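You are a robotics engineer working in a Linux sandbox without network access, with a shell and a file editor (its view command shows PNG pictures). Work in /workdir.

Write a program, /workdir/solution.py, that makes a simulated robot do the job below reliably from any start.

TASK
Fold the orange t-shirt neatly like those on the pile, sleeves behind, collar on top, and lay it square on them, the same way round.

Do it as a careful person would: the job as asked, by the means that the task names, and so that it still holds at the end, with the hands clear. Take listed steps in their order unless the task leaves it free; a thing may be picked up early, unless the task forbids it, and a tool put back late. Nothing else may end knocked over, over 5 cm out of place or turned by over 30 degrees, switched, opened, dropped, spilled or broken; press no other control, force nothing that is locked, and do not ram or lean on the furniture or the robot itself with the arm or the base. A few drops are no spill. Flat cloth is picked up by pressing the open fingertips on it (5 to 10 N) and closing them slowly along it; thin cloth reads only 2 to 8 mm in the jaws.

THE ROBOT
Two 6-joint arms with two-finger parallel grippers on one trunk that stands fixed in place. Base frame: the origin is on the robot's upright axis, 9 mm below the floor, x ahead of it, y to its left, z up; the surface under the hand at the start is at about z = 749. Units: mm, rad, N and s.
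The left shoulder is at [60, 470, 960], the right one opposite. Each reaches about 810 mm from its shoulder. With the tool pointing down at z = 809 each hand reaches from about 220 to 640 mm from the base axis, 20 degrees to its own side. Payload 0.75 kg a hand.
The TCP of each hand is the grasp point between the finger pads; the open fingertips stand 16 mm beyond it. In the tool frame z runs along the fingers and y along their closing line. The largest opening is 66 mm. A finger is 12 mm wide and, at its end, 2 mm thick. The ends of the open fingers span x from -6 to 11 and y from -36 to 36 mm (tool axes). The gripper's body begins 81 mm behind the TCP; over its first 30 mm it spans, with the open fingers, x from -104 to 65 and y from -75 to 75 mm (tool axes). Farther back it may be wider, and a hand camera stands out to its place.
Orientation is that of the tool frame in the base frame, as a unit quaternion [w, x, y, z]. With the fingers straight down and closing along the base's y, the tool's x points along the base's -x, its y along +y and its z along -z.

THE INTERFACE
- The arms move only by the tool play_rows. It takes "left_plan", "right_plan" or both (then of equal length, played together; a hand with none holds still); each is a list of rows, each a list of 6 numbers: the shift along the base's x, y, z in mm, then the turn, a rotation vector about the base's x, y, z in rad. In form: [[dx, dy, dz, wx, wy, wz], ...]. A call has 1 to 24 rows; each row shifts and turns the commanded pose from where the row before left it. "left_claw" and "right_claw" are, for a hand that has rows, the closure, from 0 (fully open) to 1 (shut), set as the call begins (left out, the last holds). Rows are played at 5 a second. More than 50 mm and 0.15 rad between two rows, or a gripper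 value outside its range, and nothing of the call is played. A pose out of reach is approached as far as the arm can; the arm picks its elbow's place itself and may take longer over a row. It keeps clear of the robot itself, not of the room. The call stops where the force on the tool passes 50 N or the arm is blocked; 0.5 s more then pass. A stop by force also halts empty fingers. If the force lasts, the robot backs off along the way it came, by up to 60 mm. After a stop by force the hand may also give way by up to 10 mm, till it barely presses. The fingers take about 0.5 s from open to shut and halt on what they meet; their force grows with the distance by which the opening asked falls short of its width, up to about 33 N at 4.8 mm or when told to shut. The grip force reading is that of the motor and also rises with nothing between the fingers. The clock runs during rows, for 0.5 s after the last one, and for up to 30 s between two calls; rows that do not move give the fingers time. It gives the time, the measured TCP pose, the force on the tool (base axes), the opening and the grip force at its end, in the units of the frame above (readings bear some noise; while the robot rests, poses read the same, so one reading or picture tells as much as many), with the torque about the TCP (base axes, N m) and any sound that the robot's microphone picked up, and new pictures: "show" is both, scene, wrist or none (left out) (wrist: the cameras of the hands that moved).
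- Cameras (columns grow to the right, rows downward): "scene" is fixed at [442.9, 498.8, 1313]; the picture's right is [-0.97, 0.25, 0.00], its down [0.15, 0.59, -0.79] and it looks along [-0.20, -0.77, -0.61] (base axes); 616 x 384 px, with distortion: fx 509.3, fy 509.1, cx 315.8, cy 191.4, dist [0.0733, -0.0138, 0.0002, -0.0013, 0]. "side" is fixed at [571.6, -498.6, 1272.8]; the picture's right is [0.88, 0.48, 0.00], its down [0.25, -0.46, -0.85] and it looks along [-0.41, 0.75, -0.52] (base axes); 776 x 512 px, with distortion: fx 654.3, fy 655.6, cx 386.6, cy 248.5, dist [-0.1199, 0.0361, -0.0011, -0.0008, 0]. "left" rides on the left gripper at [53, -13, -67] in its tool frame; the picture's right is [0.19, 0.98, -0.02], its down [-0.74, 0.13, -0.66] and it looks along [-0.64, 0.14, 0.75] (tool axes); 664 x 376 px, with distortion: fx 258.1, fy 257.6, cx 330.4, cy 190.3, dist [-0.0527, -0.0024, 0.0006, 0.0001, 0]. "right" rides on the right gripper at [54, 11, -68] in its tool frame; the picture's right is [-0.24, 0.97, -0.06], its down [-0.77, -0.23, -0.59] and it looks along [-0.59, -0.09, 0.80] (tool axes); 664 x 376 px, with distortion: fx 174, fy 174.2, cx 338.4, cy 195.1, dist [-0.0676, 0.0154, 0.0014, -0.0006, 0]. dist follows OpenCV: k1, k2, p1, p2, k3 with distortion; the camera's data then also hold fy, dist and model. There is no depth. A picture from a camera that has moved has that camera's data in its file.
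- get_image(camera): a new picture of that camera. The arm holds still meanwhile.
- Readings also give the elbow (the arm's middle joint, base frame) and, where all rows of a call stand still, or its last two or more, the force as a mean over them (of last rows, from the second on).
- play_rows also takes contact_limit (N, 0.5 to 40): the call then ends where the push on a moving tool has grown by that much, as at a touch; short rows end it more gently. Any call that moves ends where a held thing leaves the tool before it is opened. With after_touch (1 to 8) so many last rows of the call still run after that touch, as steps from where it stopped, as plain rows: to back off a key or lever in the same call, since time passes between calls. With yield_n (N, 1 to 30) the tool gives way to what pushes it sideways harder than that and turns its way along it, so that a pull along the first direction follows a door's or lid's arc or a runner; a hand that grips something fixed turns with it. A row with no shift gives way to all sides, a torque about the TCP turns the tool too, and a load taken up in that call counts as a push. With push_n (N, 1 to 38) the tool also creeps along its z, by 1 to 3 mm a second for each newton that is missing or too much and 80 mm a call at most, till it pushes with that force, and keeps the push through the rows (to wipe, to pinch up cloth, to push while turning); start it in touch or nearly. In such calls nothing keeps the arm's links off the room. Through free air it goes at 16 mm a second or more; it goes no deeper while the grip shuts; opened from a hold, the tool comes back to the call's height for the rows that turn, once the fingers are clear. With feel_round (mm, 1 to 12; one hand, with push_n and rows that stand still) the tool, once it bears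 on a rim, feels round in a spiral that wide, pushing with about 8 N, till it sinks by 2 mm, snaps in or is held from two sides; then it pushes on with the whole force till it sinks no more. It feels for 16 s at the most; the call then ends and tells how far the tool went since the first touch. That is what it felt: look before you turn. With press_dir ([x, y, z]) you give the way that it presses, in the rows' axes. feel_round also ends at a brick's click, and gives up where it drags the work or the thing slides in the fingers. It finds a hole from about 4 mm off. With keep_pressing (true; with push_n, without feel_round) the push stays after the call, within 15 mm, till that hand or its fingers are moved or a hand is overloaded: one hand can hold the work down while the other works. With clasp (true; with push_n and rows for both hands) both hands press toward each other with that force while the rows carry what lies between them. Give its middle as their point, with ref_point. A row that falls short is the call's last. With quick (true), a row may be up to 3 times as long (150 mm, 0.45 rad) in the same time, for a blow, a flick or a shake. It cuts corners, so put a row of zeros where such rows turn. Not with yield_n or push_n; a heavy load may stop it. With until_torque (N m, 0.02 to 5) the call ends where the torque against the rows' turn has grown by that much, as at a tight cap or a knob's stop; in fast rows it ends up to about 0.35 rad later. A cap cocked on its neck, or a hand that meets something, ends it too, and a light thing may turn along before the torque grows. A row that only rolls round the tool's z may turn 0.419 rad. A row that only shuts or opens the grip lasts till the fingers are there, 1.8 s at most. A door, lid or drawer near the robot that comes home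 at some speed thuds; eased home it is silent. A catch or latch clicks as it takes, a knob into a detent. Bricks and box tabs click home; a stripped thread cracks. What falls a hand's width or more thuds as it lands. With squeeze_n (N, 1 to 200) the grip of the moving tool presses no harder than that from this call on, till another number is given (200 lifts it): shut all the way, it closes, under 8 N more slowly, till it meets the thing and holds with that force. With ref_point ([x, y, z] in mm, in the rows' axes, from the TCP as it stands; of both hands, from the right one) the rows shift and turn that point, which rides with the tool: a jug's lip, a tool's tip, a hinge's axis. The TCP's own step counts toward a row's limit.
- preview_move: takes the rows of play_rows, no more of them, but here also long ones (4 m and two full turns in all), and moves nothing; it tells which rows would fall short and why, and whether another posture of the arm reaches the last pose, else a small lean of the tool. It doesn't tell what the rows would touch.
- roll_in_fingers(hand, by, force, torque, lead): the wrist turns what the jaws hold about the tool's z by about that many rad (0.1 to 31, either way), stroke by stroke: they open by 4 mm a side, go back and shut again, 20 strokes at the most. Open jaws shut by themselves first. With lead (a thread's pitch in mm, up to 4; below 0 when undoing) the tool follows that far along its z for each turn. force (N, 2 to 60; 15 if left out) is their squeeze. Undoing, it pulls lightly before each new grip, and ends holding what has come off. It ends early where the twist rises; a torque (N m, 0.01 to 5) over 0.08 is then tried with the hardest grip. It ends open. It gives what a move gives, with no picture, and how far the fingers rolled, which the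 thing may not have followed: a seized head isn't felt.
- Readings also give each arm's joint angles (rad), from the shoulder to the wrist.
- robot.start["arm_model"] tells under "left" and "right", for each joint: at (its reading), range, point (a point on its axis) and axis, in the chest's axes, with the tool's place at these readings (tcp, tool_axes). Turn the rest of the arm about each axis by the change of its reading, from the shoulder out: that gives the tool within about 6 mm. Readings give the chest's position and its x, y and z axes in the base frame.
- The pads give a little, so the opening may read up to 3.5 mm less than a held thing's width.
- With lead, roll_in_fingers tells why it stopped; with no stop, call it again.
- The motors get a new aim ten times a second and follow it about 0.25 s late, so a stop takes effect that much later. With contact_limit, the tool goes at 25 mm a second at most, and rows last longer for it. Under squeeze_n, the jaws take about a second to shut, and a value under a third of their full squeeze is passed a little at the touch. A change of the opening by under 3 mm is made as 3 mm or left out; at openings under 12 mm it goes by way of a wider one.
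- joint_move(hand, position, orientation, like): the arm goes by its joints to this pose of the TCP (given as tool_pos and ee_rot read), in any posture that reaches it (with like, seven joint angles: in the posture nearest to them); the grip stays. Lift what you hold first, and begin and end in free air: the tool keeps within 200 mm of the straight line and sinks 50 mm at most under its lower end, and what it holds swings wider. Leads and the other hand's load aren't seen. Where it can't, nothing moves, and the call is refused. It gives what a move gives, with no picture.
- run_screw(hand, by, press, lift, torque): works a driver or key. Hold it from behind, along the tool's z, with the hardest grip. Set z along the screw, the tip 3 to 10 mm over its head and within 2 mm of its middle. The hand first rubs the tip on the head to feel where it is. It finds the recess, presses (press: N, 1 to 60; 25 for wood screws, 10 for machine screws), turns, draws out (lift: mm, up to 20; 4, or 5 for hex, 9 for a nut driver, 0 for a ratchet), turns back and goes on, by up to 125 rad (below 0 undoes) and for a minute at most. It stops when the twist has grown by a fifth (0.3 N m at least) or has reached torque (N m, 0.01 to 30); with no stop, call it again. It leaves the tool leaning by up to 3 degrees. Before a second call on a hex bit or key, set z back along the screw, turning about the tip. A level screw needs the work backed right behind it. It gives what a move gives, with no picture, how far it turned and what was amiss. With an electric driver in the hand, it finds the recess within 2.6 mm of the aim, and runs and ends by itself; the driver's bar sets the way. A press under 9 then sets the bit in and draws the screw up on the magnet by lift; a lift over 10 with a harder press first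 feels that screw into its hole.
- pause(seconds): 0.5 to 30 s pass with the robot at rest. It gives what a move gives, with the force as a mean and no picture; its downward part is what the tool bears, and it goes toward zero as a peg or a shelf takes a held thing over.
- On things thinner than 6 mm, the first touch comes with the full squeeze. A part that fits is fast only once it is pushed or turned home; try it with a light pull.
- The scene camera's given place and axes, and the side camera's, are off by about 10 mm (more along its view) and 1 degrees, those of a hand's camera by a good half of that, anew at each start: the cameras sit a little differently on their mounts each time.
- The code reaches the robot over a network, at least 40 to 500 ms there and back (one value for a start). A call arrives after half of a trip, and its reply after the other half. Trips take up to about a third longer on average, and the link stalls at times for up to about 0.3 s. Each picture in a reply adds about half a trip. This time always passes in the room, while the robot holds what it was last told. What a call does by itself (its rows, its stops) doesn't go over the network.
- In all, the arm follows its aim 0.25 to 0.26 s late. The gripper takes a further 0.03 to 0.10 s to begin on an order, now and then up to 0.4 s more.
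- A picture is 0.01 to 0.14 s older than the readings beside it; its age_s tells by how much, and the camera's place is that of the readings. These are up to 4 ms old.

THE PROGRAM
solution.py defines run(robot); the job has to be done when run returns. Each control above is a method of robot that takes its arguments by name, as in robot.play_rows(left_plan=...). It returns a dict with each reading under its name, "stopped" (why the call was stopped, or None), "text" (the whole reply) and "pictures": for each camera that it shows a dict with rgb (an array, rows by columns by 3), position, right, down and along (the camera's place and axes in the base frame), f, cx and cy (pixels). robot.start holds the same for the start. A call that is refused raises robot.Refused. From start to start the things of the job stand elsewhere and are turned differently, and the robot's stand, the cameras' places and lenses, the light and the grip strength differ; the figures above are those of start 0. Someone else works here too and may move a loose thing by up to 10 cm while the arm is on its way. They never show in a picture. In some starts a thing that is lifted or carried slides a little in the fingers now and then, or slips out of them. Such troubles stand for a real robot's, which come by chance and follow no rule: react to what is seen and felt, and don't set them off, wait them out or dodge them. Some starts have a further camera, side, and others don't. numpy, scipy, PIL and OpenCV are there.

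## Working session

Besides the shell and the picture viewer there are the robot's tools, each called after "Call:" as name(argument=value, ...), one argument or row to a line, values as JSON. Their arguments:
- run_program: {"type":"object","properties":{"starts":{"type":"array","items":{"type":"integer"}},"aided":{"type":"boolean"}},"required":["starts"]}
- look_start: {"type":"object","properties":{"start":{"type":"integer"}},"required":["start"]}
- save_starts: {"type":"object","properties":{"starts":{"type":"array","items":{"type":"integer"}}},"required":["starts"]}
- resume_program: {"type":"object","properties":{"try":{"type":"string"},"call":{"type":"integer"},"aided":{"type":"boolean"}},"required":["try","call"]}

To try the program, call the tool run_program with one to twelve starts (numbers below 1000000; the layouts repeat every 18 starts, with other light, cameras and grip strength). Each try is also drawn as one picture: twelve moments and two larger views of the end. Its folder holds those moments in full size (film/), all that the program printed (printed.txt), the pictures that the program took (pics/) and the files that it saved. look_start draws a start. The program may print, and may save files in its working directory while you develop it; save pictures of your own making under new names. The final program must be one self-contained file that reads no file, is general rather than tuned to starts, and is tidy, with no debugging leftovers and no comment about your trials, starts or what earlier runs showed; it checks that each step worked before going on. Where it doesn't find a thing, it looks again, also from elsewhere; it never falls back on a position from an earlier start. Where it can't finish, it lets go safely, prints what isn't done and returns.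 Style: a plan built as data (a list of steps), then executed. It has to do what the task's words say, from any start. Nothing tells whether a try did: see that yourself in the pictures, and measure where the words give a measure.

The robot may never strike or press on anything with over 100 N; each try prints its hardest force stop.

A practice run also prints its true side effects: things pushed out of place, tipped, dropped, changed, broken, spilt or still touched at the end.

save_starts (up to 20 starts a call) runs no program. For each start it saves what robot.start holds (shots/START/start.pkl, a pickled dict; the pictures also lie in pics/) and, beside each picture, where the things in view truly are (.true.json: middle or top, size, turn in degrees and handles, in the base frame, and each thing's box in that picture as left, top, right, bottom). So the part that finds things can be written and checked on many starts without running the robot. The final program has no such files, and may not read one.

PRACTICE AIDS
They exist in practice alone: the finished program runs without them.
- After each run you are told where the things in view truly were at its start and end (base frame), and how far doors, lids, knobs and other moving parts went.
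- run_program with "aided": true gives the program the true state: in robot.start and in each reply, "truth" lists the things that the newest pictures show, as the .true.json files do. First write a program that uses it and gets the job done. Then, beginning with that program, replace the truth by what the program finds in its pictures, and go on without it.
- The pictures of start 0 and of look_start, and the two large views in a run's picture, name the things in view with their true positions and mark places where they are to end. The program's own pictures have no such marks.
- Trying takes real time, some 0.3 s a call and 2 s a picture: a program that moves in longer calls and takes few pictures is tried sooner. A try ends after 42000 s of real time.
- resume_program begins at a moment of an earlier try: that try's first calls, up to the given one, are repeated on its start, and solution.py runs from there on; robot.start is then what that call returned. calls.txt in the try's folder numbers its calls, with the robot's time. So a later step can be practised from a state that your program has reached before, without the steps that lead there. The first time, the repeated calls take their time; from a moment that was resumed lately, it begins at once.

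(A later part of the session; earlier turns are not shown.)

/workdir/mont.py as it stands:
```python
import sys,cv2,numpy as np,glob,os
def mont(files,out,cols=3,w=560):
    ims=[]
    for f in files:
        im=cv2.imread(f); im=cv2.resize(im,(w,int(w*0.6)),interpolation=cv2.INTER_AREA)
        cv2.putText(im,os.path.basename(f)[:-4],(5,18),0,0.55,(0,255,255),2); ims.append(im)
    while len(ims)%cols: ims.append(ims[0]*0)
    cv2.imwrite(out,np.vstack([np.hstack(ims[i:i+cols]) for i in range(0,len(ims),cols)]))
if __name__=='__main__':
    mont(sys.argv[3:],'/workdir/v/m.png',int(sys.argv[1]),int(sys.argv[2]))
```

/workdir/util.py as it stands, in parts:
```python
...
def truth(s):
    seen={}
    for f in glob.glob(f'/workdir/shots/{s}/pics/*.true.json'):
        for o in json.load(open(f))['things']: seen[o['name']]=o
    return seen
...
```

View /workdir/v/m.png

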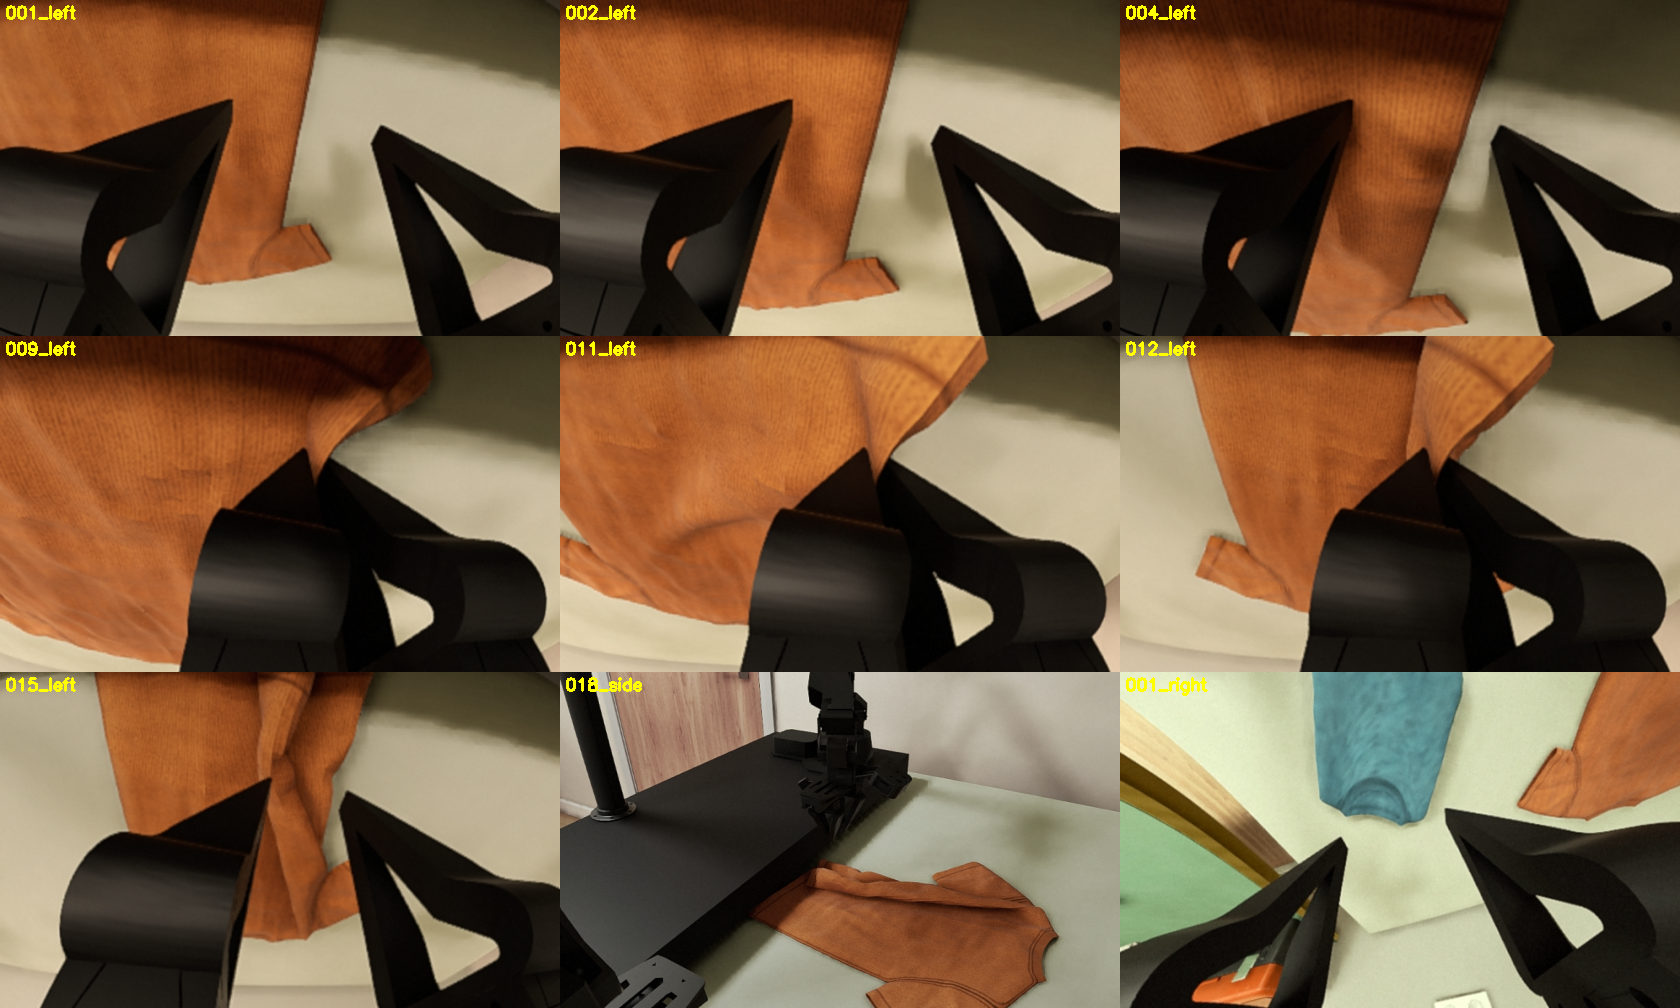

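```bash
cd /workdir && cat > lib0.py <<'EOF'
import numpy as np, time
from scipy.spatial.transform import Rotation as Rot, Slerp
HANDS=('left','right')
SH={'left':np.array([60,470,960.]),'right':np.array([60,-470,960.])}
DOWN=Rot.from_matrix(np.diag([-1.,1,-1]))
REACH=588
def Rq(q): return Rot.from_quat([q[1],q[2],q[3],q[0]])
def rz(a): return Rot.from_rotvec([0,0,a])
def unit(a): return np.array([np.cos(a),np.sin(a)])
def lean(d,a):
    "turn that swings downward fingers toward the level direction d"
    d=np.asarray(d,float)[:2]; d=d/np.linalg.norm(d)
    return Rot.from_rotvec(a*np.array([d[1],-d[0],0]))
def stretch(h,tip,R): return np.linalg.norm(tip-216*R.apply([0,0,1])-SH[h])
def reach(h,tip,R,inplane=np.radians(40)):
    tip=np.asarray(tip,float)
    if stretch(h,tip,R)<=REACH: return tip,R
    ax=R.apply([0,1,0])
    sg=1 if stretch(h,tip,Rot.from_rotvec(ax*.1)*R)<stretch(h,tip,Rot.from_rotvec(-ax*.1)*R) else -1
    R1=R
    for a in np.arange(0,inplane,0.01):
        R2=Rot.from_rotvec(ax*a*sg)*R
        if a>0 and stretch(h,tip,R2)>stretch(h,tip,R1)-0.4: break
        R1=R2
        if stretch(h,tip,R1)<=REACH: return tip,R1
    for a in np.arange(0,1.0,0.01):
        R2=lean(tip-216*R1.apply([0,0,1])-SH[h],a)*R1
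        if stretch(h,tip,R2)<=REACH: break
    else: print('UNREACHABLE',h,tip)
    return tip,R2
def P3(xy,z): return np.array([xy[0],xy[1],z],float)
class Arms:
    def __init__(s,robot):
        s.robot=robot; s.last=st=robot.start; s.truth={o['name']:o for o in st.get('truth',[])}
        s.cmd={h:(np.array(st[h+'_tool_pos']),Rq(st[h+'_ee_rot'])) for h in HANDS}
        s.t0=time.time(); s.n=0
    def tip(s,h): return s.cmd[h][0]+16*s.cmd[h][1].apply([0,0,1])
    def mtip(s,h): return np.array(s.last[h+'_tool_pos'])+16*Rq(s.last[h+'_ee_rot']).apply([0,0,1])
    def note(s,r):
        s.n+=1
        for o in r.get('truth',[]): s.truth[o['name']]=o
    def pic(s,c):
        r=s.robot.get_image(camera=c); s.note(r); return r['pictures'][c]
    def shirt(s,tag=''):
        o=s.truth['orange t-shirt']; print('   SHIRT',tag,{k:o[k] for k in o if k!='name'}); return o
    def go(s,tag,paths,step=45,turn=0.14,claw={},hold=0,**kw):
        "paths: hand -> list of (tip, R), equally many"
        rows={h:[] for h in paths}; cur=dict(s.cmd)
        for i in range(len(next(iter(paths.values())))):
            d={}
            for h in paths:
                tip,R=paths[h][i]; p=np.asarray(tip)-16*R.apply([0,0,1])
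                d[h]=np.r_[p-cur[h][0],(R*cur[h][1].inv()).as_rotvec()]; cur[h]=(p,R)
            n=int(np.ceil(max(max(np.linalg.norm(v[:3])/step,np.linalg.norm(v[3:])/turn,1e-6) for v in d.values())))
            for h in paths: rows[h]+=[(d[h]/n).tolist()]*n
        for h in paths: rows[h]+=[[0.]*6]*hold
        N=len(next(iter(rows.values()))); show=kw.pop('show',None)
        for i in range(0,N,24):
            a={h+'_plan':rows[h][i:i+24] for h in paths}
            a.update({h+'_claw':claw[h] for h in claw})
            if show and i+24>=N: a['show']=show
            r=s.last=s.robot.play_rows(**a,**kw); s.note(r)
            if r['stopped']: break
        s.cmd=cur
        for h in paths:
            print(s.n,tag,h[0],'t',r['clock'],'cmd',s.tip(h).round(0),'err',(s.mtip(h)-s.tip(h)).round(1),'rot',np.degrees((Rq(r[h+'_ee_rot'])*s.cmd[h][1].inv()).as_rotvec()).round(1),'z',s.cmd[h][1].apply([0,0,1]).round(2),'F',r[h+'_contact_force'],'w',r[h+'_grip_width'],r['stopped'] or '',[l for l in r['text'].split('\n') if 'short' in l] or '',round(time.time()-s.t0))
            if r['stopped']: s.cmd[h]=(np.array(r[h+'_tool_pos']),Rq(r[h+'_ee_rot']))
        return r
def frame(o):
    oc=np.array(o['own_corners'])[:,:2]; hem=(oc[0]+oc[1])/2
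    d=np.array(o['neck'][:2])-hem
    return np.r_[hem,np.arctan2(d[1],d[0])]
def at(f,u,v): return f[:2]+u*unit(f[2])+v*unit(f[2]+np.pi/2)
EOF
cat > e2.py <<'EOF'
def run(robot):
    A=Arms(robot); o=A.shirt(); f=frame(o); z=o['centre'][2]-2
    key=int(o['centre'][0])
    if key==419:   # start 4
        for name,R in [('down',DOWN),('flip',rz(np.radians(-170))*DOWN),('yaw90',rz(-np.pi/2)*DOWN),('yaw45',rz(-np.pi/4)*DOWN),('leanback15',lean([-1,0],.26)*DOWN),('leany20',lean([0,-1],.35)*DOWN),('leany45',lean([0,-1],.78)*DOWN),('yaw90 leany20',lean([0,-1],.35)*rz(-np.pi/2)*DOWN)]:
            for zz in (722,740,760,800):
                tip=np.array([350,100,zz]); p=tip-16*R.apply([0,0,1])
                r=robot.preview_move(left_plan=[list(p-A.cmd['left'][0])+list((R*A.cmd['left'][1].inv()).as_rotvec())]+[[-8,0,0,0,0,0]]*23)
                t=r['text']; i=t.find('(row')
                print(name,zz,350-8*(int(t[i+5:].split(':')[0])-2) if i>0 else None,t[i:i+70])
    pts,g={419:({'left':(90,0),'right':(330,-60)},f+[0,-90,0]),
           426:({'left':(340,150),'right':(90,-120)},None),
           437:({'left':(340,60),'right':(90,-60)},None),
           443:({'left':(90,120),'right':(330,-150)},f+[60,0,-0.2])}[key]
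    def pose(t):
        if g is not None: return f+(g-f)*t
        a=f[2]+t*np.radians(60); return np.r_[at(f,220,0)-220*unit(a),a]
    def W(h,t,dz): 
        q=pose(t); return reach(h,P3(at(q,*pts[h]),z+dz),rz(q[2])*DOWN)
    A.go('above',{h:[W(h,0,40)] for h in HANDS})
    A.go('press',{h:[W(h,0,-8)] for h in HANDS},step=16)
    A.go('slide',{h:[W(h,t,-8) for t in np.linspace(0,1,9)[1:]] for h in HANDS})
    A.go('up',{h:[W(h,1,150)] for h in HANDS},show='both')
    A.pic('side')
    print('want',pose(1),'got',frame(A.shirt()))
EOF
cat lib0.py e2.py > solution.py
```

```text
(no output)
```

Call:
run_program(
  starts=[4,0,6,3],
  aided=true,
)

```text
start 4: the program ran to its end; ended at 8 s after 37 calls; force stops 0; side effects: none; picture: runs/003_start4/film.png
truly, at the start (base frame, mm): orange t-shirt middle [419.0, 124.0, 732.0], its own corners (two of the hem, then the upper outer ends) [[185.0, -38.0, 732.0], [190.0, 295.0, 732.0], [538.0, 375.0, 733.0], [530.0, -130.0, 733.0]], the middle of its top edge [622.0, 121.0, 732.0], 100% lying open; folded blue kids t-shirt middle [522.0, -335.0, 760.0]; folded teal kids t-shirt middle [515.0, -329.0, 740.0]
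truly, at the end (base frame, mm): orange t-shirt middle [414.0, 47.0, 732.0], its own corners (two of the hem, then the upper outer ends) [[183.0, -101.0, 732.0], [190.0, 206.0, 732.0], [532.0, 295.0, 731.0], [520.0, -203.0, 731.0]], the middle of its top edge [610.0, 40.0, 732.0], 100% lying open; folded blue kids t-shirt middle [522.0, -335.0, 760.0]; folded teal kids t-shirt middle [515.0, -329.0, 740.0]
t by 6.0 mm and 0.0 
leany45 722 246 (row 15: the arm would meet the robot's body; short by 5.0 mm and 0.0 
leany45 740 246 (row 15: the arm would meet the robot's body; short by 5.0 mm and 0.0 
leany45 760 238 (row 16: the arm would meet the robot's body; short by 4.0 mm and 0.0 
leany45 800 206 (row 20: the arm would meet the robot's body; short by 7.0 mm and 0.0 
yaw90 leany20 722 254 (row 14: the arm would meet the robot's body; short by 5.0 mm and 0.0 
yaw90 leany20 740 254 (row 14: the arm would meet the robot's body; short by 4.0 mm and 0.0 
yaw90 leany20 760 238 (row 16: the arm would meet the robot's body; short by 6.0 mm and 0.0 
yaw90 leany20 800 230 (row 17: the arm would meet the robot's body; short by 4.0 mm and 0.0 
1 above l t 3.4 cmd [277. 127. 770.] err [0.3 3.5 5.2] rot [-0.  -0.6 -0.3] z [ 0.  0. -1.] F [-0.6, 1.8, 1.3] w 66.0   6
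1 above r t 3.4 cmd [516.  63. 770.] err [-3.3 -9.8 -4.6] rot [-0.9  0.6  0.4] z [ 0.73  0.14 -0.67] F [-4.9, -7.3, 2.4] w 66.0   6
2 press l t 4.8 cmd [277. 127. 722.] err [1.1 2.  9. ] rot [-0.2 -0.8 -0. ] z [ 0.  0. -1.] F [-1.1, 3.4, 13.4] w 66.0  ['right hand out of reach, approached as far as the arm can: row 4 (row 4: joint 2 at its end (1 is at the shoulder); short by 13.0 mm and 0.017 rad)'] 16
2 press r t 4.8 cmd [516.  63. 722.] err [ 2.2 -3.1 26.4] rot [-0.6 -1.3  1. ] z [ 0.74  0.16 -0.65] F [-2.8, -4.3, 9.6] w 66.0  ['right hand out of reach, approached as far as the arm can: row 4 (row 4: joint 2 at its end (1 is at the shoulder); short by 13.0 mm and 0.017 rad)'] 16
3 slide l t 7.0 cmd [277.  37. 722.] err [4.8 7.2 8.2] rot [ 0.1 -0.9  0.2] z [ 0.  0. -1.] F [-1.8, 9.1, 11.3] w 66.0   45
3 slide r t 7.0 cmd [516. -27. 722.] err [-7.3  3.9 13.7] rot [ 0.1 -0.6  1.5] z [ 0.34 -0.01 -0.94] F [0.9, 3.2, 5.5] w 65.8   45
4 up l t 8.3 cmd [277.  37. 880.] err [ -2.2   6.6 -14.9] rot [ 1.8  0.1 -0.2] z [ 0.  0. -1.] F [-0.4, 0.6, -3.9] w 66.0   55
4 up r t 8.3 cmd [516. -27. 880.] err [-5.7 -5.7 -7.5] rot [-1.5  1.8  0.2] z [ 0.42 -0.01 -0.91] F [0.2, -0.7, -3.1] w 66.0   55
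   SHIRT  {'centre': [414.0, 47.0, 732.0], 'corners': [[183.0, -101.0, 732.0], [520.0, -203.0, 731.0], [532.0, 295.0, 731.0], [190.0, 206.0, 732.0]], 'top_z': 745.0, 'own_corners': [[183.0, -101.0, 732.0], [190.0, 206.0, 732.0], [532.0, 295.0, 731.0], [520.0, -203.0, 731.0]], 'lies_open': 1.0, 'neck': [610.0, 40.0, 732.0]}
want [ 1.87500000e+02  3.85000000e+01 -1.72595058e-02] got [ 1.86500000e+02  5.25000000e+01 -2.95073717e-02]

start 0: the program ran to its end; ended at 7 s after 5 calls; force stops 0; side effects: none; picture: runs/003_start0/film.png
truly, at the start (base frame, mm): orange t-shirt middle [426.0, 54.0, 751.0], its own corners (two of the hem, then the upper outer ends) [[197.0, -117.0, 751.0], [191.0, 216.0, 751.0], [535.0, 309.0, 752.0], [545.0, -196.0, 752.0]], the middle of its top edge [628.0, 58.0, 751.0], 100% lying open; folded blue kids t-shirt middle [365.0, -447.0, 779.0]; folded teal kids t-shirt middle [362.0, -439.0, 759.0]
truly, at the end (base frame, mm): orange t-shirt middle [418.0, 66.0, 751.0], its own corners (two of the hem, then the upper outer ends) [[438.0, -207.0, 751.0], [160.0, -31.0, 751.0], [266.0, 294.0, 751.0], [686.0, 17.0, 750.0]], the middle of its top edge [523.0, 228.0, 751.0], 100% lying open; folded blue kids t-shirt middle [365.0, -447.0, 779.0]; folded teal kids t-shirt middle [362.0, -439.0, 759.0]
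   SHIRT  {'centre': [426.0, 54.0, 751.0], 'corners': [[197.0, -117.0, 751.0], [545.0, -196.0, 752.0], [535.0, 309.0, 752.0], [191.0, 216.0, 751.0]], 'top_z': 758.0, 'own_corners': [[197.0, -117.0, 751.0], [191.0, 216.0, 751.0], [535.0, 309.0, 752.0], [545.0, -196.0, 752.0]], 'lies_open': 1.0, 'neck': [628.0, 58.0, 751.0]}
1 above l t 2.2 cmd [531. 206. 789.] err [-5.9  3.2 -0.2] rot [-0.3  0.2  0.4] z [ 0.  0. -1.] F [-5.6, 4.6, 1.0] w 65.9   1
1 above r t 2.2 cmd [286. -69. 789.] err [-2.4 -3.   6.9] rot [ 0.5 -0.5 -0.1] z [ 0.  0. -1.] F [0.2, -0.3, 1.7] w 65.9   1
2 press l t 3.4 cmd [531. 206. 741.] err [-1.2  1.1 10.2] rot [-0.8 -0.5  0.1] z [ 0.  0. -1.] F [-3.3, 0.6, 8.9] w 65.9   7
2 press r t 3.4 cmd [286. -69. 741.] err [-2.2 -2.4 11.4] rot [ 0.5 -0.6  0. ] z [ 0.  0. -1.] F [-2.2, -2.6, 12.5] w 65.9   7
3 slide l t 5.6 cmd [341. 231. 741.] err [ 8.6  2.5 10.3] rot [ 0.5 -1.5  0.1] z [ 0.  0. -1.] F [5.2, -1.1, 7.8] w 65.7   42
3 slide r t 5.6 cmd [ 456. -118.  741.] err [-6.1  4.  11.3] rot [1.2 0.7 0.2] z [ 0.  0. -1.] F [-6.0, -3.4, 11.8] w 65.5   42
4 up l t 7.0 cmd [341. 231. 899.] err [-2.6  4.9 -5.4] rot [ 1.7 -0.   0.3] z [ 0.  0. -1.] F [0.6, 1.3, -3.7] w 65.9   54
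4 up r t 7.0 cmd [ 456. -118.  899.] err [ -4.8  -2.2 -15. ] rot [-0.6  2.7  0.4] z [ 0.  0. -1.] F [1.2, 0.8, -3.1] w 65.9   54
   SHIRT  {'centre': [418.0, 66.0, 751.0], 'corners': [[438.0, -207.0, 751.0], [686.0, 17.0, 750.0], [266.0, 294.0, 751.0], [160.0, -31.0, 751.0]], 'top_z': 756.0, 'own_corners': [[438.0, -207.0, 751.0], [160.0, -31.0, 751.0], [266.0, 294.0, 751.0], [686.0, 17.0, 750.0]], 'lies_open': 1.0, 'neck': [523.0, 228.0, 751.0]}
want [ 307.70968554 -138.83509343    1.0667803 ] got [ 299.         -119.            0.99756767]

start 6: the program ran to its end; ended at 8 s after 5 calls; force stops 0; side effects: none; picture: runs/003_start6/film.png
truly, at the start (base frame, mm): orange t-shirt middle [437.0, 25.0, 751.0], its own corners (two of the hem, then the upper outer ends) [[194.0, -126.0, 750.0], [216.0, 206.0, 751.0], [567.0, 269.0, 751.0], [534.0, -234.0, 751.0]], the middle of its top edge [639.0, 12.0, 750.0], 100% lying open; folded blue kids t-shirt middle [414.0, -426.0, 779.0]; folded teal kids t-shirt middle [406.0, -428.0, 758.0]
truly, at the end (base frame, mm): orange t-shirt middle [433.0, 43.0, 751.0], its own corners (two of the hem, then the upper outer ends) [[429.0, -242.0, 750.0], [163.0, -46.0, 753.0], [297.0, 284.0, 752.0], [703.0, -14.0, 752.0]], the middle of its top edge [552.0, 206.0, 750.0], 100% lying open; folded blue kids t-shirt middle [414.0, -426.0, 779.0]; folded teal kids t-shirt middle [406.0, -428.0, 758.0]
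   SHIRT  {'centre': [437.0, 25.0, 751.0], 'corners': [[534.0, -234.0, 751.0], [567.0, 269.0, 751.0], [216.0, 206.0, 751.0], [194.0, -126.0, 750.0]], 'top_z': 756.0, 'own_corners': [[194.0, -126.0, 750.0], [216.0, 206.0, 751.0], [567.0, 269.0, 751.0], [534.0, -234.0, 751.0]], 'lies_open': 1.0, 'neck': [639.0, 12.0, 750.0]}
1 above l t 1.8 cmd [548.  78. 789.] err [-9.9  0.7 -3.1] rot [ 0.   0.8 -0.1] z [ 0.23 -0.01 -0.97] F [-7.9, 8.0, 1.7] w 66.1   1
1 above r t 1.8 cmd [291. -26. 789.] err [-0.3 -4.8  2. ] rot [-0.1 -0.1  0.1] z [ 0.  0. -1.] F [-2.8, -6.5, 1.1] w 66.1   1
2 press l t 3.1 cmd [548.  78. 741.] err [-2.6 -3.1 11.8] rot [-0.7 -0.5 -0.8] z [ 0.23 -0.01 -0.97] F [-5.7, 5.0, 10.4] w 66.1   7
2 press r t 3.1 cmd [291. -26. 741.] err [ 1.9 -0.3 11.9] rot [ 0.8 -0.7  0.1] z [ 0.  0. -1.] F [0.2, 0.0, 12.1] w 66.1   7
3 slide l t 5.9 cmd [441. 159. 741.] err [10.5  2.1  9.7] rot [ 0.2 -2.   0.3] z [ 0.  0. -1.] F [5.7, -2.9, 7.3] w 65.4   54
3 slide r t 5.9 cmd [ 402. -116.  741.] err [-6.9  7.6 10.8] rot [1.3 0.8 0.3] z [ 0.  0. -1.] F [-7.4, -2.9, 10.8] w 65.7   54
4 up l t 7.4 cmd [441. 159. 899.] err [  0.1   3.8 -14.5] rot [2.1 0.6 0.6] z [ 0.  0. -1.] F [-0.4, 0.2, -2.9] w 66.1   64
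4 up r t 7.4 cmd [ 402. -116.  899.] err [ -4.3  -0.8 -10.6] rot [-0.4  2.4  0.2] z [ 0.  0. -1.] F [0.0, 0.4, -2.8] w 66.1   64
   SHIRT  {'centre': [433.0, 43.0, 751.0], 'corners': [[429.0, -242.0, 750.0], [703.0, -14.0, 752.0], [297.0, 284.0, 752.0], [163.0, -46.0, 753.0]], 'top_z': 757.0, 'own_corners': [[429.0, -242.0, 750.0], [163.0, -46.0, 753.0], [297.0, 284.0, 752.0], [703.0, -14.0, 752.0]], 'lies_open': 1.0, 'neck': [552.0, 206.0, 750.0]}
want [ 302.50531256 -157.21235768    0.98277071] got [ 296.         -144.            0.93928726]

start 3: the program ran to its end; ended at 11 s after 5 calls; force stops 0; side effects: none; picture: runs/003_start3/film.png
truly, at the start (base frame, mm): orange t-shirt middle [443.0, 148.0, 750.0], its own corners (two of the hem, then the upper outer ends) [[209.0, -16.0, 749.0], [213.0, 317.0, 750.0], [560.0, 399.0, 750.0], [554.0, -106.0, 750.0]], the middle of its top edge [645.0, 145.0, 749.0], 100% lying open; folded blue kids t-shirt middle [487.0, -297.0, 778.0]; folded teal kids t-shirt middle [479.0, -294.0, 757.0]
truly, at the end (base frame, mm): orange t-shirt middle [481.0, 113.0, 750.0], its own corners (two of the hem, then the upper outer ends) [[224.0, -9.0, 749.0], [299.0, 314.0, 751.0], [630.0, 343.0, 751.0], [553.0, -154.0, 751.0]], the middle of its top edge [678.0, 81.0, 749.0], 100% lying open; folded blue kids t-shirt middle [487.0, -297.0, 778.0]; folded teal kids t-shirt middle [479.0, -294.0, 757.0]; socket switch middle [936.0, -190.0, 1035.0], turned to -7.0 degrees (shut -7.0, open 7.0); second socket switch middle [942.0, -219.0, 1034.0], turned to 7.0 degrees (shut -7.0, open 7.0)
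truly, parts that move: socket switch turns from -7 (shut) to 7 (open) degrees: -7 at the start, -7 to -7 on the way, -7 at the end; second socket switch turns from -7 (shut) to 7 (open) degrees: 7 at the start, 7 to 7 on the way, 7 at the end
   SHIRT  {'centre': [443.0, 148.0, 750.0], 'corners': [[554.0, -106.0, 750.0], [560.0, 399.0, 750.0], [213.0, 317.0, 750.0], [209.0, -16.0, 749.0]], 'top_z': 755.0, 'own_corners': [[209.0, -16.0, 749.0], [213.0, 317.0, 750.0], [560.0, 399.0, 750.0], [554.0, -106.0, 750.0]], 'lies_open': 1.0, 'neck': [645.0, 145.0, 749.0]}
1 above l t 2.3 cmd [303. 269. 788.] err [-0.3  2.2  3.9] rot [-0.2 -0.6 -0.1] z [ 0.  0. -1.] F [0.9, 0.9, 2.2] w 66.0   1
1 above r t 2.3 cmd [539.  -4. 788.] err [-4.3 -3.4 -0.5] rot [-0.4  0.6  1.1] z [ 0.57 -0.01 -0.82] F [-6.2, -8.5, 1.7] w 66.0   1
2 press l t 4.2 cmd [303. 269. 740.] err [ 2.1 -0.4  9.9] rot [-0.7 -1.3 -0.2] z [ 0.  0. -1.] F [-3.1, 3.0, 19.1] w 65.0   11
2 press r t 4.2 cmd [539.  -4. 740.] err [ 3.1 -1.  20.3] rot [ 0.5 -1.5  1. ] z [ 0.59 -0.01 -0.81] F [-5.0, -6.1, 13.4] w 66.0   11
3 slide l t 6.8 cmd [384. 249. 740.] err [-3.5 -5.7 10.6] rot [-1.4 -1.  -0.7] z [ 0.  0. -1.] F [-7.2, 1.9, 18.7] w 66.0   45
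3 slide r t 6.8 cmd [562. -66. 740.] err [-8.5 19.6 18.9] rot [ 1.4 -2.3  3. ] z [ 0.45 -0.1  -0.89] F [-2.8, 1.8, 13.0] w 65.0   45
4 up l t 8.8 cmd [384. 249. 898.] err [-6.1  1.6 -8.3] rot [ 0.3  0.9 -0.1] z [ 0.  0. -1.] F [-1.2, -0.1, -3.0] w 66.0   62
4 up r t 8.8 cmd [562. -66. 898.] err [ -2.2  -3.6 -20.4] rot [-0.9  1.3 -0. ] z [ 0.55 -0.12 -0.83] F [-0.4, 0.7, -3.1] w 66.0   62
   SHIRT  {'centre': [481.0, 113.0, 750.0], 'corners': [[553.0, -154.0, 751.0], [630.0, 343.0, 751.0], [299.0, 314.0, 751.0], [224.0, -9.0, 749.0]], 'top_z': 766.0, 'own_corners': [[224.0, -9.0, 749.0], [299.0, 314.0, 751.0], [630.0, 343.0, 751.0], [553.0, -154.0, 751.0]], 'lies_open': 1.0, 'neck': [678.0, 81.0, 749.0]}
want [ 2.71000000e+02  1.50500000e+02 -2.12672133e-01] got [ 2.61500000e+02  1.52500000e+02 -1.70011506e-01]
```

```bash
cd /workdir; ls runs; for r in $(ls -d runs/* | tail -4); do echo $r; cut -c1-330 $r/printed.txt; done
```

```text
002_start0
003_start0
003_start3
003_start4
003_start6
runs/003_start0
   SHIRT  {'centre': [426.0, 54.0, 751.0], 'corners': [[197.0, -117.0, 751.0], [545.0, -196.0, 752.0], [535.0, 309.0, 752.0], [191.0, 216.0, 751.0]], 'top_z': 758.0, 'own_corners': [[197.0, -117.0, 751.0], [191.0, 216.0, 751.0], [535.0, 309.0, 752.0], [545.0, -196.0, 752.0]], 'lies_open': 1.0, 'neck': [628.0, 58.0, 751.0]}
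1 above l t 2.2 cmd [531. 206. 789.] err [-5.9  3.2 -0.2] rot [-0.3  0.2  0.4] z [ 0.  0. -1.] F [-5.6, 4.6, 1.0] w 65.9   1
1 above r t 2.2 cmd [286. -69. 789.] err [-2.4 -3.   6.9] rot [ 0.5 -0.5 -0.1] z [ 0.  0. -1.] F [0.2, -0.3, 1.7] w 65.9   1
2 press l t 3.4 cmd [531. 206. 741.] err [-1.2  1.1 10.2] rot [-0.8 -0.5  0.1] z [ 0.  0. -1.] F [-3.3, 0.6, 8.9] w 65.9   7
2 press r t 3.4 cmd [286. -69. 741.] err [-2.2 -2.4 11.4] rot [ 0.5 -0.6  0. ] z [ 0.  0. -1.] F [-2.2, -2.6, 12.5] w 65.9   7
3 slide l t 5.6 cmd [341. 231. 741.] err [ 8.6  2.5 10.3] rot [ 0.5 -1.5  0.1] z [ 0.  0. -1.] F [5.2, -1.1, 7.8] w 65.7   42
3 slide r t 5.6 cmd [ 456. -118.  741.] err [-6.1  4.  11.3] rot [1.2 0.7 0.2] z [ 0.  0. -1.] F [-6.0, -3.4, 11.8] w 65.5   42
4 up l t 7.0 cmd [341. 231. 899.] err [-2.6  4.9 -5.4] rot [ 1.7 -0.   0.3] z [ 0.  0. -1.] F [0.6, 1.3, -3.7] w 65.9   54
4 up r t 7.0 cmd [ 456. -118.  899.] err [ -4.8  -2.2 -15. ] rot [-0.6  2.7  0.4] z [ 0.  0. -1.] F [1.2, 0.8, -3.1] w 65.9   54
   SHIRT  {'centre': [418.0, 66.0, 751.0], 'corners': [[438.0, -207.0, 751.0], [686.0, 17.0, 750.0], [266.0, 294.0, 751.0], [160.0, -31.0, 751.0]], 'top_z': 756.0, 'own_corners': [[438.0, -207.0, 751.0], [160.0, -31.0, 751.0], [266.0, 294.0, 751.0], [686.0, 17.0, 750.0]], 'lies_open': 1.0, 'neck': [523.0, 228.0, 751.0]}
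want [ 307.70968554 -138.83509343    1.0667803 ] got [ 299.         -119.            0.99756767]
runs/003_start3
   SHIRT  {'centre': [443.0, 148.0, 750.0], 'corners': [[554.0, -106.0, 750.0], [560.0, 399.0, 750.0], [213.0, 317.0, 750.0], [209.0, -16.0, 749.0]], 'top_z': 755.0, 'own_corners': [[209.0, -16.0, 749.0], [213.0, 317.0, 750.0], [560.0, 399.0, 750.0], [554.0, -106.0, 750.0]], 'lies_open': 1.0, 'neck': [645.0, 145.0, 749.0]}
1 above l t 2.3 cmd [303. 269. 788.] err [-0.3  2.2  3.9] rot [-0.2 -0.6 -0.1] z [ 0.  0. -1.] F [0.9, 0.9, 2.2] w 66.0   1
1 above r t 2.3 cmd [539.  -4. 788.] err [-4.3 -3.4 -0.5] rot [-0.4  0.6  1.1] z [ 0.57 -0.01 -0.82] F [-6.2, -8.5, 1.7] w 66.0   1
2 press l t 4.2 cmd [303. 269. 740.] err [ 2.1 -0.4  9.9] rot [-0.7 -1.3 -0.2] z [ 0.  0. -1.] F [-3.1, 3.0, 19.1] w 65.0   11
2 press r t 4.2 cmd [539.  -4. 740.] err [ 3.1 -1.  20.3] rot [ 0.5 -1.5  1. ] z [ 0.59 -0.01 -0.81] F [-5.0, -6.1, 13.4] w 66.0   11
3 slide l t 6.8 cmd [384. 249. 740.] err [-3.5 -5.7 10.6] rot [-1.4 -1.  -0.7] z [ 0.  0. -1.] F [-7.2, 1.9, 18.7] w 66.0   45
3 slide r t 6.8 cmd [562. -66. 740.] err [-8.5 19.6 18.9] rot [ 1.4 -2.3  3. ] z [ 0.45 -0.1  -0.89] F [-2.8, 1.8, 13.0] w 65.0   45
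4 up l t 8.8 cmd [384. 249. 898.] err [-6.1  1.6 -8.3] rot [ 0.3  0.9 -0.1] z [ 0.  0. -1.] F [-1.2, -0.1, -3.0] w 66.0   62
4 up r t 8.8 cmd [562. -66. 898.] err [ -2.2  -3.6 -20.4] rot [-0.9  1.3 -0. ] z [ 0.55 -0.12 -0.83] F [-0.4, 0.7, -3.1] w 66.0   62
   SHIRT  {'centre': [481.0, 113.0, 750.0], 'corners': [[553.0, -154.0, 751.0], [630.0, 343.0, 751.0], [299.0, 314.0, 751.0], [224.0, -9.0, 749.0]], 'top_z': 766.0, 'own_corners': [[224.0, -9.0, 749.0], [299.0, 314.0, 751.0], [630.0, 343.0, 751.0], [553.0, -154.0, 751.0]], 'lies_open': 1.0, 'neck': [678.0, 81.0, 749.0]}
want [ 2.71000000e+02  1.50500000e+02 -2.12672133e-01] got [ 2.61500000e+02  1.52500000e+02 -1.70011506e-01]
runs/003_start4
   SHIRT  {'centre': [419.0, 124.0, 732.0], 'corners': [[185.0, -38.0, 732.0], [530.0, -130.0, 733.0], [538.0, 375.0, 733.0], [190.0, 295.0, 732.0]], 'top_z': 738.0, 'own_corners': [[185.0, -38.0, 732.0], [190.0, 295.0, 732.0], [538.0, 375.0, 733.0], [530.0, -130.0, 733.0]], 'lies_open': 1.0, 'neck': [622.0, 121.0, 732.0]}
down 722 246 (row 15: the arm would meet the robot's body; short by 5.0 mm and 0.0 
down 740 238 (row 16: the arm would meet the robot's body; short by 5.0 mm and 0.0 
down 760 206 (row 20: the arm would meet the robot's body; short by 7.0 mm and 0.0 
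down 800 190 (row 22: the arm would meet the robot's body; short by 9.0 mm and 0.0 
flip 722 214 (row 19: the arm would meet the robot's body; short by 7.0 mm and 0.0 
flip 740 214 (row 19: the arm would meet the robot's body; short by 5.0 mm and 0.0 
flip 760 214 (row 19: the arm would meet the robot's body; short by 5.0 mm and 0.0 
flip 800 198 (row 21: the arm would meet the robot's body; short by 5.0 mm and 0.0 
yaw90 722 254 (row 14: the arm would meet the robot's body; short by 4.0 mm and 0.0 
yaw90 740 238 (row 16: the arm would meet the robot's body; short by 6.0 mm and 0.0 
yaw90 760 238 (row 16: the arm would meet the robot's body; short by 5.0 mm and 0.0 
yaw90 800 222 (row 18: the arm would meet the robot's body; short by 9.0 mm and 0.0 
yaw45 722 246 (row 15: the arm would meet the robot's body; short by 3.0 mm and 0.0 
yaw45 740 238 (row 16: the arm would meet the robot's body; short by 8.0 mm and 0.0 
yaw45 760 238 (row 16: the arm would meet the robot's body; short by 8.0 mm and 0.0 
yaw45 800 222 (row 18: the arm would meet the robot's body; short by 5.0 mm and 0.0 
leanback15 722 214 (row 19: the arm would meet the robot's body; short by 6.0 mm and 0.0 
leanback15 740 190 (row 22: the arm would meet the robot's body; short by 6.0 mm and 0.0 
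leanback15 760 190 (row 22: the arm would meet the robot's body; short by 6.0 mm and 0.0 
leanback15 800 190 (row 22: the arm would meet the robot's body; short by 4.0 mm and 0.0 
leany20 722 246 (row 15: the arm would meet the robot's body; short by 5.0 mm and 0.0 
leany20 740 238 (row 16: the arm would meet the robot's body; short by 7.0 mm and 0.0 
leany20 760 206 (row 20: the arm would meet the robot's body; short by 7.0 mm and 0.0 
leany20 800 198 (row 21: the arm would meet the robot's body; short by 6.0 mm and 0.0 
leany45 722 246 (row 15: the arm would meet the robot's body; short by 5.0 mm and 0.0 
leany45 740 246 (row 15: the arm would meet the robot's body; short by 5.0 mm and 0.0 
leany45 760 238 (row 16: the arm would meet the robot's body; short by 4.0 mm and 0.0 
leany45 800 206 (row 20: the arm would meet the robot's body; short by 7.0 mm and 0.0 
yaw90 leany20 722 254 (row 14: the arm would meet the robot's body; short by 5.0 mm and 0.0 
yaw90 leany20 740 254 (row 14: the arm would meet the robot's body; short by 4.0 mm and 0.0 
yaw90 leany20 760 238 (row 16: the arm would meet the robot's body; short by 6.0 mm and 0.0 
yaw90 leany20 800 230 (row 17: the arm would meet the robot's body; short by 4.0 mm and 0.0 
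1 above l t 3.4 cmd [277. 127. 770.] err [0.3 3.5 5.2] rot [-0.  -0.6 -0.3] z [ 0.  0. -1.] F [-0.6, 1.8, 1.3] w 66.0   6
1 above r t 3.4 cmd [516.  63. 770.] err [-3.3 -9.8 -4.6] rot [-0.9  0.6  0.4] z [ 0.73  0.14 -0.67] F [-4.9, -7.3, 2.4] w 66.0   6
2 press l t 4.8 cmd [277. 127. 722.] err [1.1 2.  9. ] rot [-0.2 -0.8 -0. ] z [ 0.  0. -1.] F [-1.1, 3.4, 13.4] w 66.0  ['right hand out of reach, approached as far as the arm can: row 4 (row 4: joint 2 at its end (1 is at the shoulder); short by 13.0 mm and 0.017 rad)'] 16
2 press r t 4.8 cmd [516.  63. 722.] err [ 2.2 -3.1 26.4] rot [-0.6 -1.3  1. ] z [ 0.74  0.16 -0.65] F [-2.8, -4.3, 9.6] w 66.0  ['right hand out of reach, approached as far as the arm can: row 4 (row 4: joint 2 at its end (1 is at the shoulder); short by 13.0 mm and 0.017 rad)'] 16
3 slide l t 7.0 cmd [277.  37. 722.] err [4.8 7.2 8.2] rot [ 0.1 -0.9  0.2] z [ 0.  0. -1.] F [-1.8, 9.1, 11.3] w 66.0   45
3 slide r t 7.0 cmd [516. -27. 722.] err [-7.3  3.9 13.7] rot [ 0.1 -0.6  1.5] z [ 0.34 -0.01 -0.94] F [0.9, 3.2, 5.5] w 65.8   45
4 up l t 8.3 cmd [277.  37. 880.] err [ -2.2   6.6 -14.9] rot [ 1.8  0.1 -0.2] z [ 0.  0. -1.] F [-0.4, 0.6, -3.9] w 66.0   55
4 up r t 8.3 cmd [516. -27. 880.] err [-5.7 -5.7 -7.5] rot [-1.5  1.8  0.2] z [ 0.42 -0.01 -0.91] F [0.2, -0.7, -3.1] w 66.0   55
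   SHIRT  {'centre': [414.0, 47.0, 732.0], 'corners': [[183.0, -101.0, 732.0], [520.0, -203.0, 731.0], [532.0, 295.0, 731.0], [190.0, 206.0, 732.0]], 'top_z': 745.0, 'own_corners': [[183.0, -101.0, 732.0], [190.0, 206.0, 732.0], [532.0, 295.0, 731.0], [520.0, -203.0, 731.0]], 'lies_open': 1.0, 'neck': [610.0, 40.0, 732.0]}
want [ 1.87500000e+02  3.85000000e+01 -1.72595058e-02] got [ 1.86500000e+02  5.25000000e+01 -2.95073717e-02]
runs/003_start6
   SHIRT  {'centre': [437.0, 25.0, 751.0], 'corners': [[534.0, -234.0, 751.0], [567.0, 269.0, 751.0], [216.0, 206.0, 751.0], [194.0, -126.0, 750.0]], 'top_z': 756.0, 'own_corners': [[194.0, -126.0, 750.0], [216.0, 206.0, 751.0], [567.0, 269.0, 751.0], [534.0, -234.0, 751.0]], 'lies_open': 1.0, 'neck': [639.0, 12.0, 750.0]}
1 above l t 1.8 cmd [548.  78. 789.] err [-9.9  0.7 -3.1] rot [ 0.   0.8 -0.1] z [ 0.23 -0.01 -0.97] F [-7.9, 8.0, 1.7] w 66.1   1
1 above r t 1.8 cmd [291. -26. 789.] err [-0.3 -4.8  2. ] rot [-0.1 -0.1  0.1] z [ 0.  0. -1.] F [-2.8, -6.5, 1.1] w 66.1   1
2 press l t 3.1 cmd [548.  78. 741.] err [-2.6 -3.1 11.8] rot [-0.7 -0.5 -0.8] z [ 0.23 -0.01 -0.97] F [-5.7, 5.0, 10.4] w 66.1   7
2 press r t 3.1 cmd [291. -26. 741.] err [ 1.9 -0.3 11.9] rot [ 0.8 -0.7  0.1] z [ 0.  0. -1.] F [0.2, 0.0, 12.1] w 66.1   7
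3 slide l t 5.9 cmd [441. 159. 741.] err [10.5  2.1  9.7] rot [ 0.2 -2.   0.3] z [ 0.  0. -1.] F [5.7, -2.9, 7.3] w 65.4   54
3 slide r t 5.9 cmd [ 402. -116.  741.] err [-6.9  7.6 10.8] rot [1.3 0.8 0.3] z [ 0.  0. -1.] F [-7.4, -2.9, 10.8] w 65.7   54
4 up l t 7.4 cmd [441. 159. 899.] err [  0.1   3.8 -14.5] rot [2.1 0.6 0.6] z [ 0.  0. -1.] F [-0.4, 0.2, -2.9] w 66.1   64
4 up r t 7.4 cmd [ 402. -116.  899.] err [ -4.3  -0.8 -10.6] rot [-0.4  2.4  0.2] z [ 0.  0. -1.] F [0.0, 0.4, -2.8] w 66.1   64
   SHIRT  {'centre': [433.0, 43.0, 751.0], 'corners': [[429.0, -242.0, 750.0], [703.0, -14.0, 752.0], [297.0, 284.0, 752.0], [163.0, -46.0, 753.0]], 'top_z': 757.0, 'own_corners': [[429.0, -242.0, 750.0], [163.0, -46.0, 753.0], [297.0, 284.0, 752.0], [703.0, -14.0, 752.0]], 'lies_open': 1.0, 'neck': [552.0, 206.0, 750.0]}
want [ 302.50531256 -157.21235768    0.98277071] got [ 296.         -144.            0.93928726]
```

```bash
cd /workdir/runs; python3 /workdir/mont.py 4 440 003_start0/pics/00[5-9]_s*.png 003_start6/pics/00[5-9]_s*.png  003_start4/pics/0*[1-9]_s*.png 003_start3/pics/00[5-9]_s*.png; ls 003_start0/pics
```

```text
000_left.json
000_left.png
000_right.json
000_right.png
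000_scene.json
000_scene.png
000_side.json
000_side.png
005_left.json
005_left.png
005_right.json
005_right.png
005_scene.json
005_scene.png
006_side.json
006_side.png
```

View /workdir/v/m.png

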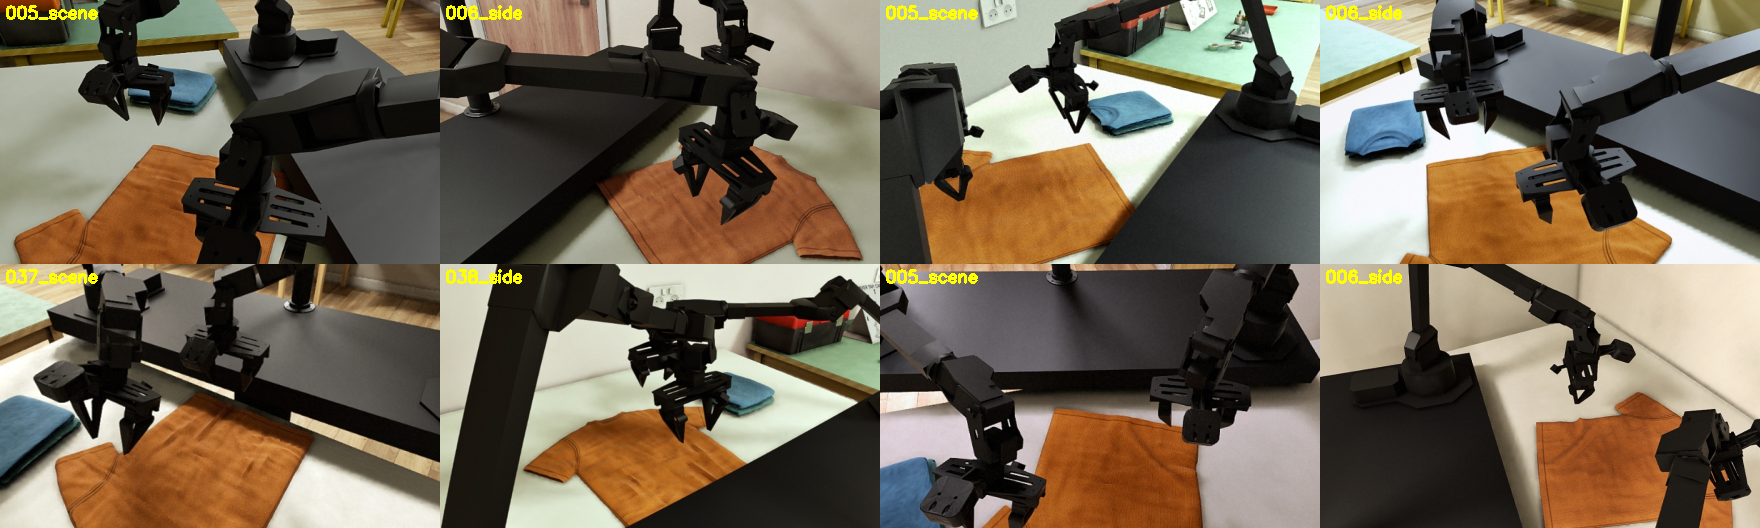

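```bash
cd /workdir && python3 - <<'EOF'
s=open('lib0.py').read()
a=s.index('def stretch'); b=s.index('def P3')
s=s[:a]+'''def over(h,tip,R):
    w=tip-216*R.apply([0,0,1])-SH[h]; D=np.linalg.norm(w)
    if D>REACH: return True
    el=np.arcsin(w[2]/D)+np.arccos((305.9**2+D*D-300**2)/(2*305.9*D))
    return el<np.radians(10)
def reach(h,tip,R):
    tip=np.asarray(tip,float)
    d=tip-216*R.apply([0,0,1])-SH[h]
    for a in np.arange(0,1.3,0.01):
        R2=lean(d,a)*R
        if not over(h,tip,R2): break
    else: print('UNREACHABLE',h,tip)
    return tip,R2
LOG=open('log.txt','w')
def print(*a): LOG.write(' '.join(map(str,a))+'\\n'); LOG.flush()
KEYS={426:0,454:1,434:2,443:3,419:4,462:5,437:6,428:7,502:8,458:9,453:10,486:11,491:12,496:13,468:14,513:15,455:16,466:17}
rad=np.radians
'''+s[b:]
s+='''
def slide(A,z,f,g,pts,yaw,depth=-5,spread=6):
    c0,c1=at(f,220,0),at(g,220,0); da=g[2]-f[2]
    mid=(np.array(pts['left'])+pts['right'])/2
    def W(h,t,dz):
        a=f[2]+t*da; q=np.r_[c0+(c1-c0)*t-220*unit(a),a]
        p=np.array(pts[h],float); p+=(p-mid)/np.linalg.norm(p-mid)*spread/2*(t>0)
        return reach(h,P3(at(q,*p),z+dz),rz(yaw[h]+(t-1)*da)*DOWN)
    n=int(max(np.linalg.norm(W(h,.5,0)[0]-W(h,0,0)[0])+np.linalg.norm(W(h,.5,0)[0]-W(h,1,0)[0]) for h in HANDS)/25+abs(da)*3)+1
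    A.go('above',{h:[W(h,0,50)] for h in HANDS},claw={h:1 for h in HANDS})
    A.go('press',{h:[W(h,0,depth-3)] for h in HANDS},step=20)
    A.go('slide',{h:[W(h,t,depth) for t in np.linspace(0,1,n+1)[1:]] for h in HANDS})
    A.go('up',{h:[W(h,1,70)] for h in HANDS})
def swing(A,goal,**kw):
    "free move with the yaw interpolated the way the wrists allow"
    paths={}
    for h,(tip,R) in goal.items():
        def yw(t,R):
            zz=R.apply([0,0,1]); ax=np.cross([0,0,-1],zz); T=Rot.from_rotvec(ax/(np.linalg.norm(ax)+1e-9)*np.arccos(np.clip(-zz[2],-1,1)))
            x=-(T.inv()*R).apply([1,0,0]); w=t-216*zz-SH[h]; az=np.arctan2(w[1],w[0])
            return az+(np.arctan2(x[1],x[0])-az+np.pi)%(2*np.pi)-np.pi,T.as_rotvec()
        t0=A.tip(h); y0,T0=yw(t0,A.cmd[h][1]); y1,T1=yw(tip,R)
        paths[h]=[reach(h,t0+(tip-t0)*t,Rot.from_rotvec(T0+(T1-T0)*t)*rz(y0+(y1-y0)*t)*DOWN) for t in (1/3,2/3,1)]
    return A.go('swing',paths,**kw)
def look(A,z,c,tag):
    goal={}
    for h,s in (('left',1),('right',-1)):
        tip=np.array([330,c[1]+s*230 if abs(c[1])<200 else s*250,z+330]); d=np.r_[c,z]-tip
        yaw=np.arctan2(d[1],d[0]); goal[h]=reach(h,tip,lean(d,np.arctan2(np.hypot(*d[:2])+55,420)-rad(22))*rz(yaw)*DOWN)
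    r=swing(A,goal,claw={h:0 for h in HANDS},show='both')
    import pickle; pickle.dump((r['pictures'],A.truth,z),open('look_%s.pkl'%tag,'wb'))
    return A.shirt(tag)
def sidefold(A,z,f,s,V):
    w,a=V['w'],V['a']
    E={'right':(V.get('hu',50),166.5),'left':(315,236)}; yaw={'right':f[2],'left':f[2]-np.pi}
    out=s*unit(f[2]+np.pi/2)
    def W(h,v,dz,tilt=0): return reach(h,P3(at(f,E[h][0],s*(v+w/2)),z+dz),lean(out,tilt)*rz(yaw[h])*DOWN)
    g={h:E[h][1]-a for h in HANDS}; e={h:2*92+12-g[h] for h in HANDS}
    swing(A,{h:W(h,g[h],40) for h in HANDS},claw={h:1-w/66 for h in HANDS},show='wrist')
    A.go('press',{h:[W(h,g[h],-7)] for h in HANDS},step=16)
    A.go('close',{h:[W(h,g[h],-5)] for h in HANDS},claw={h:1 for h in HANDS},hold=2,show='wrist',**V.get('kw',{}))
    T=np.linspace(0,1,13)[1:]
    def arc(h,t):
        d=(g[h]-e[h])/2
        return W(h,(g[h]+e[h])/2+d*np.cos(np.pi*t),V.get('H',0.8)*d*np.sin(np.pi*t)+5+10*t,rad(V['tilt'])*max(0,2*t-1))
    A.go('arc1',{h:[arc(h,t) for t in T[:6]] for h in HANDS},show='both')
    A.go('arc2',{h:[arc(h,t) for t in T[6:]] for h in HANDS},show='both')
    A.go('open',{h:[arc(h,1)] for h in HANDS},claw={h:0.7 for h in HANDS},hold=1)
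    A.go('away',{h:[W(h,e[h]-30,25,rad(V['tilt'])),W(h,e[h]-45,80,rad(V['tilt']))] for h in HANDS},step=20)
    return np.r_[at(f,0,s*w/2),f[2]]
'''
open('lib0.py','w').write(s)
EOF
cat > e3.py <<'EOF'
def run(robot):
    A=Arms(robot); o=A.shirt(); f=frame(o); z=o['centre'][2]-2
    k=KEYS[int(o['centre'][0])]
    V=[dict(w=40,a=25,tilt=30),dict(w=30,a=18,tilt=30),dict(w=56,a=35,tilt=30),dict(w=40,a=25,tilt=0,kw=dict(squeeze_n=30))][k%4]
    print(V)
    g=np.array([495,-135,np.pi/2])
    slide(A,z,f,g,{'left':(330,130),'right':(75,-80)},{'left':rad(30),'right':rad(90)})
    f=frame(look(A,z,at(g,220,0),'1')); print('want',g,'got',f)
    f=sidefold(A,z,f,1,V)
    o=look(A,z,at(f,220,0),'2'); print('expect',at(f,0,-166.5),at(f,434,0))
    def fr(o):
        p=np.array(o['own_corners'][0][:2]); d=np.array(o['neck'][:2])-p; a=np.arctan2(d[1],d[0])-np.arctan2(166.5,434)
        return np.r_[p+166.5*unit(a+np.pi/2),a]
    g=np.array([320,-135,np.pi/2])
    slide(A,z,fr(o),g,{'left':(350,55),'right':(70,55)},{'left':rad(-60),'right':rad(60)})
    f=fr(look(A,z,at(g,220,0),'3')); print('want',g,'got',f)
    f=sidefold(A,z,f,-1,V)
    look(A,z,at(f,220,0),'4'); print('frame',f)
EOF
cat lib0.py e3.py > solution.py
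```

```text
(no output)
```

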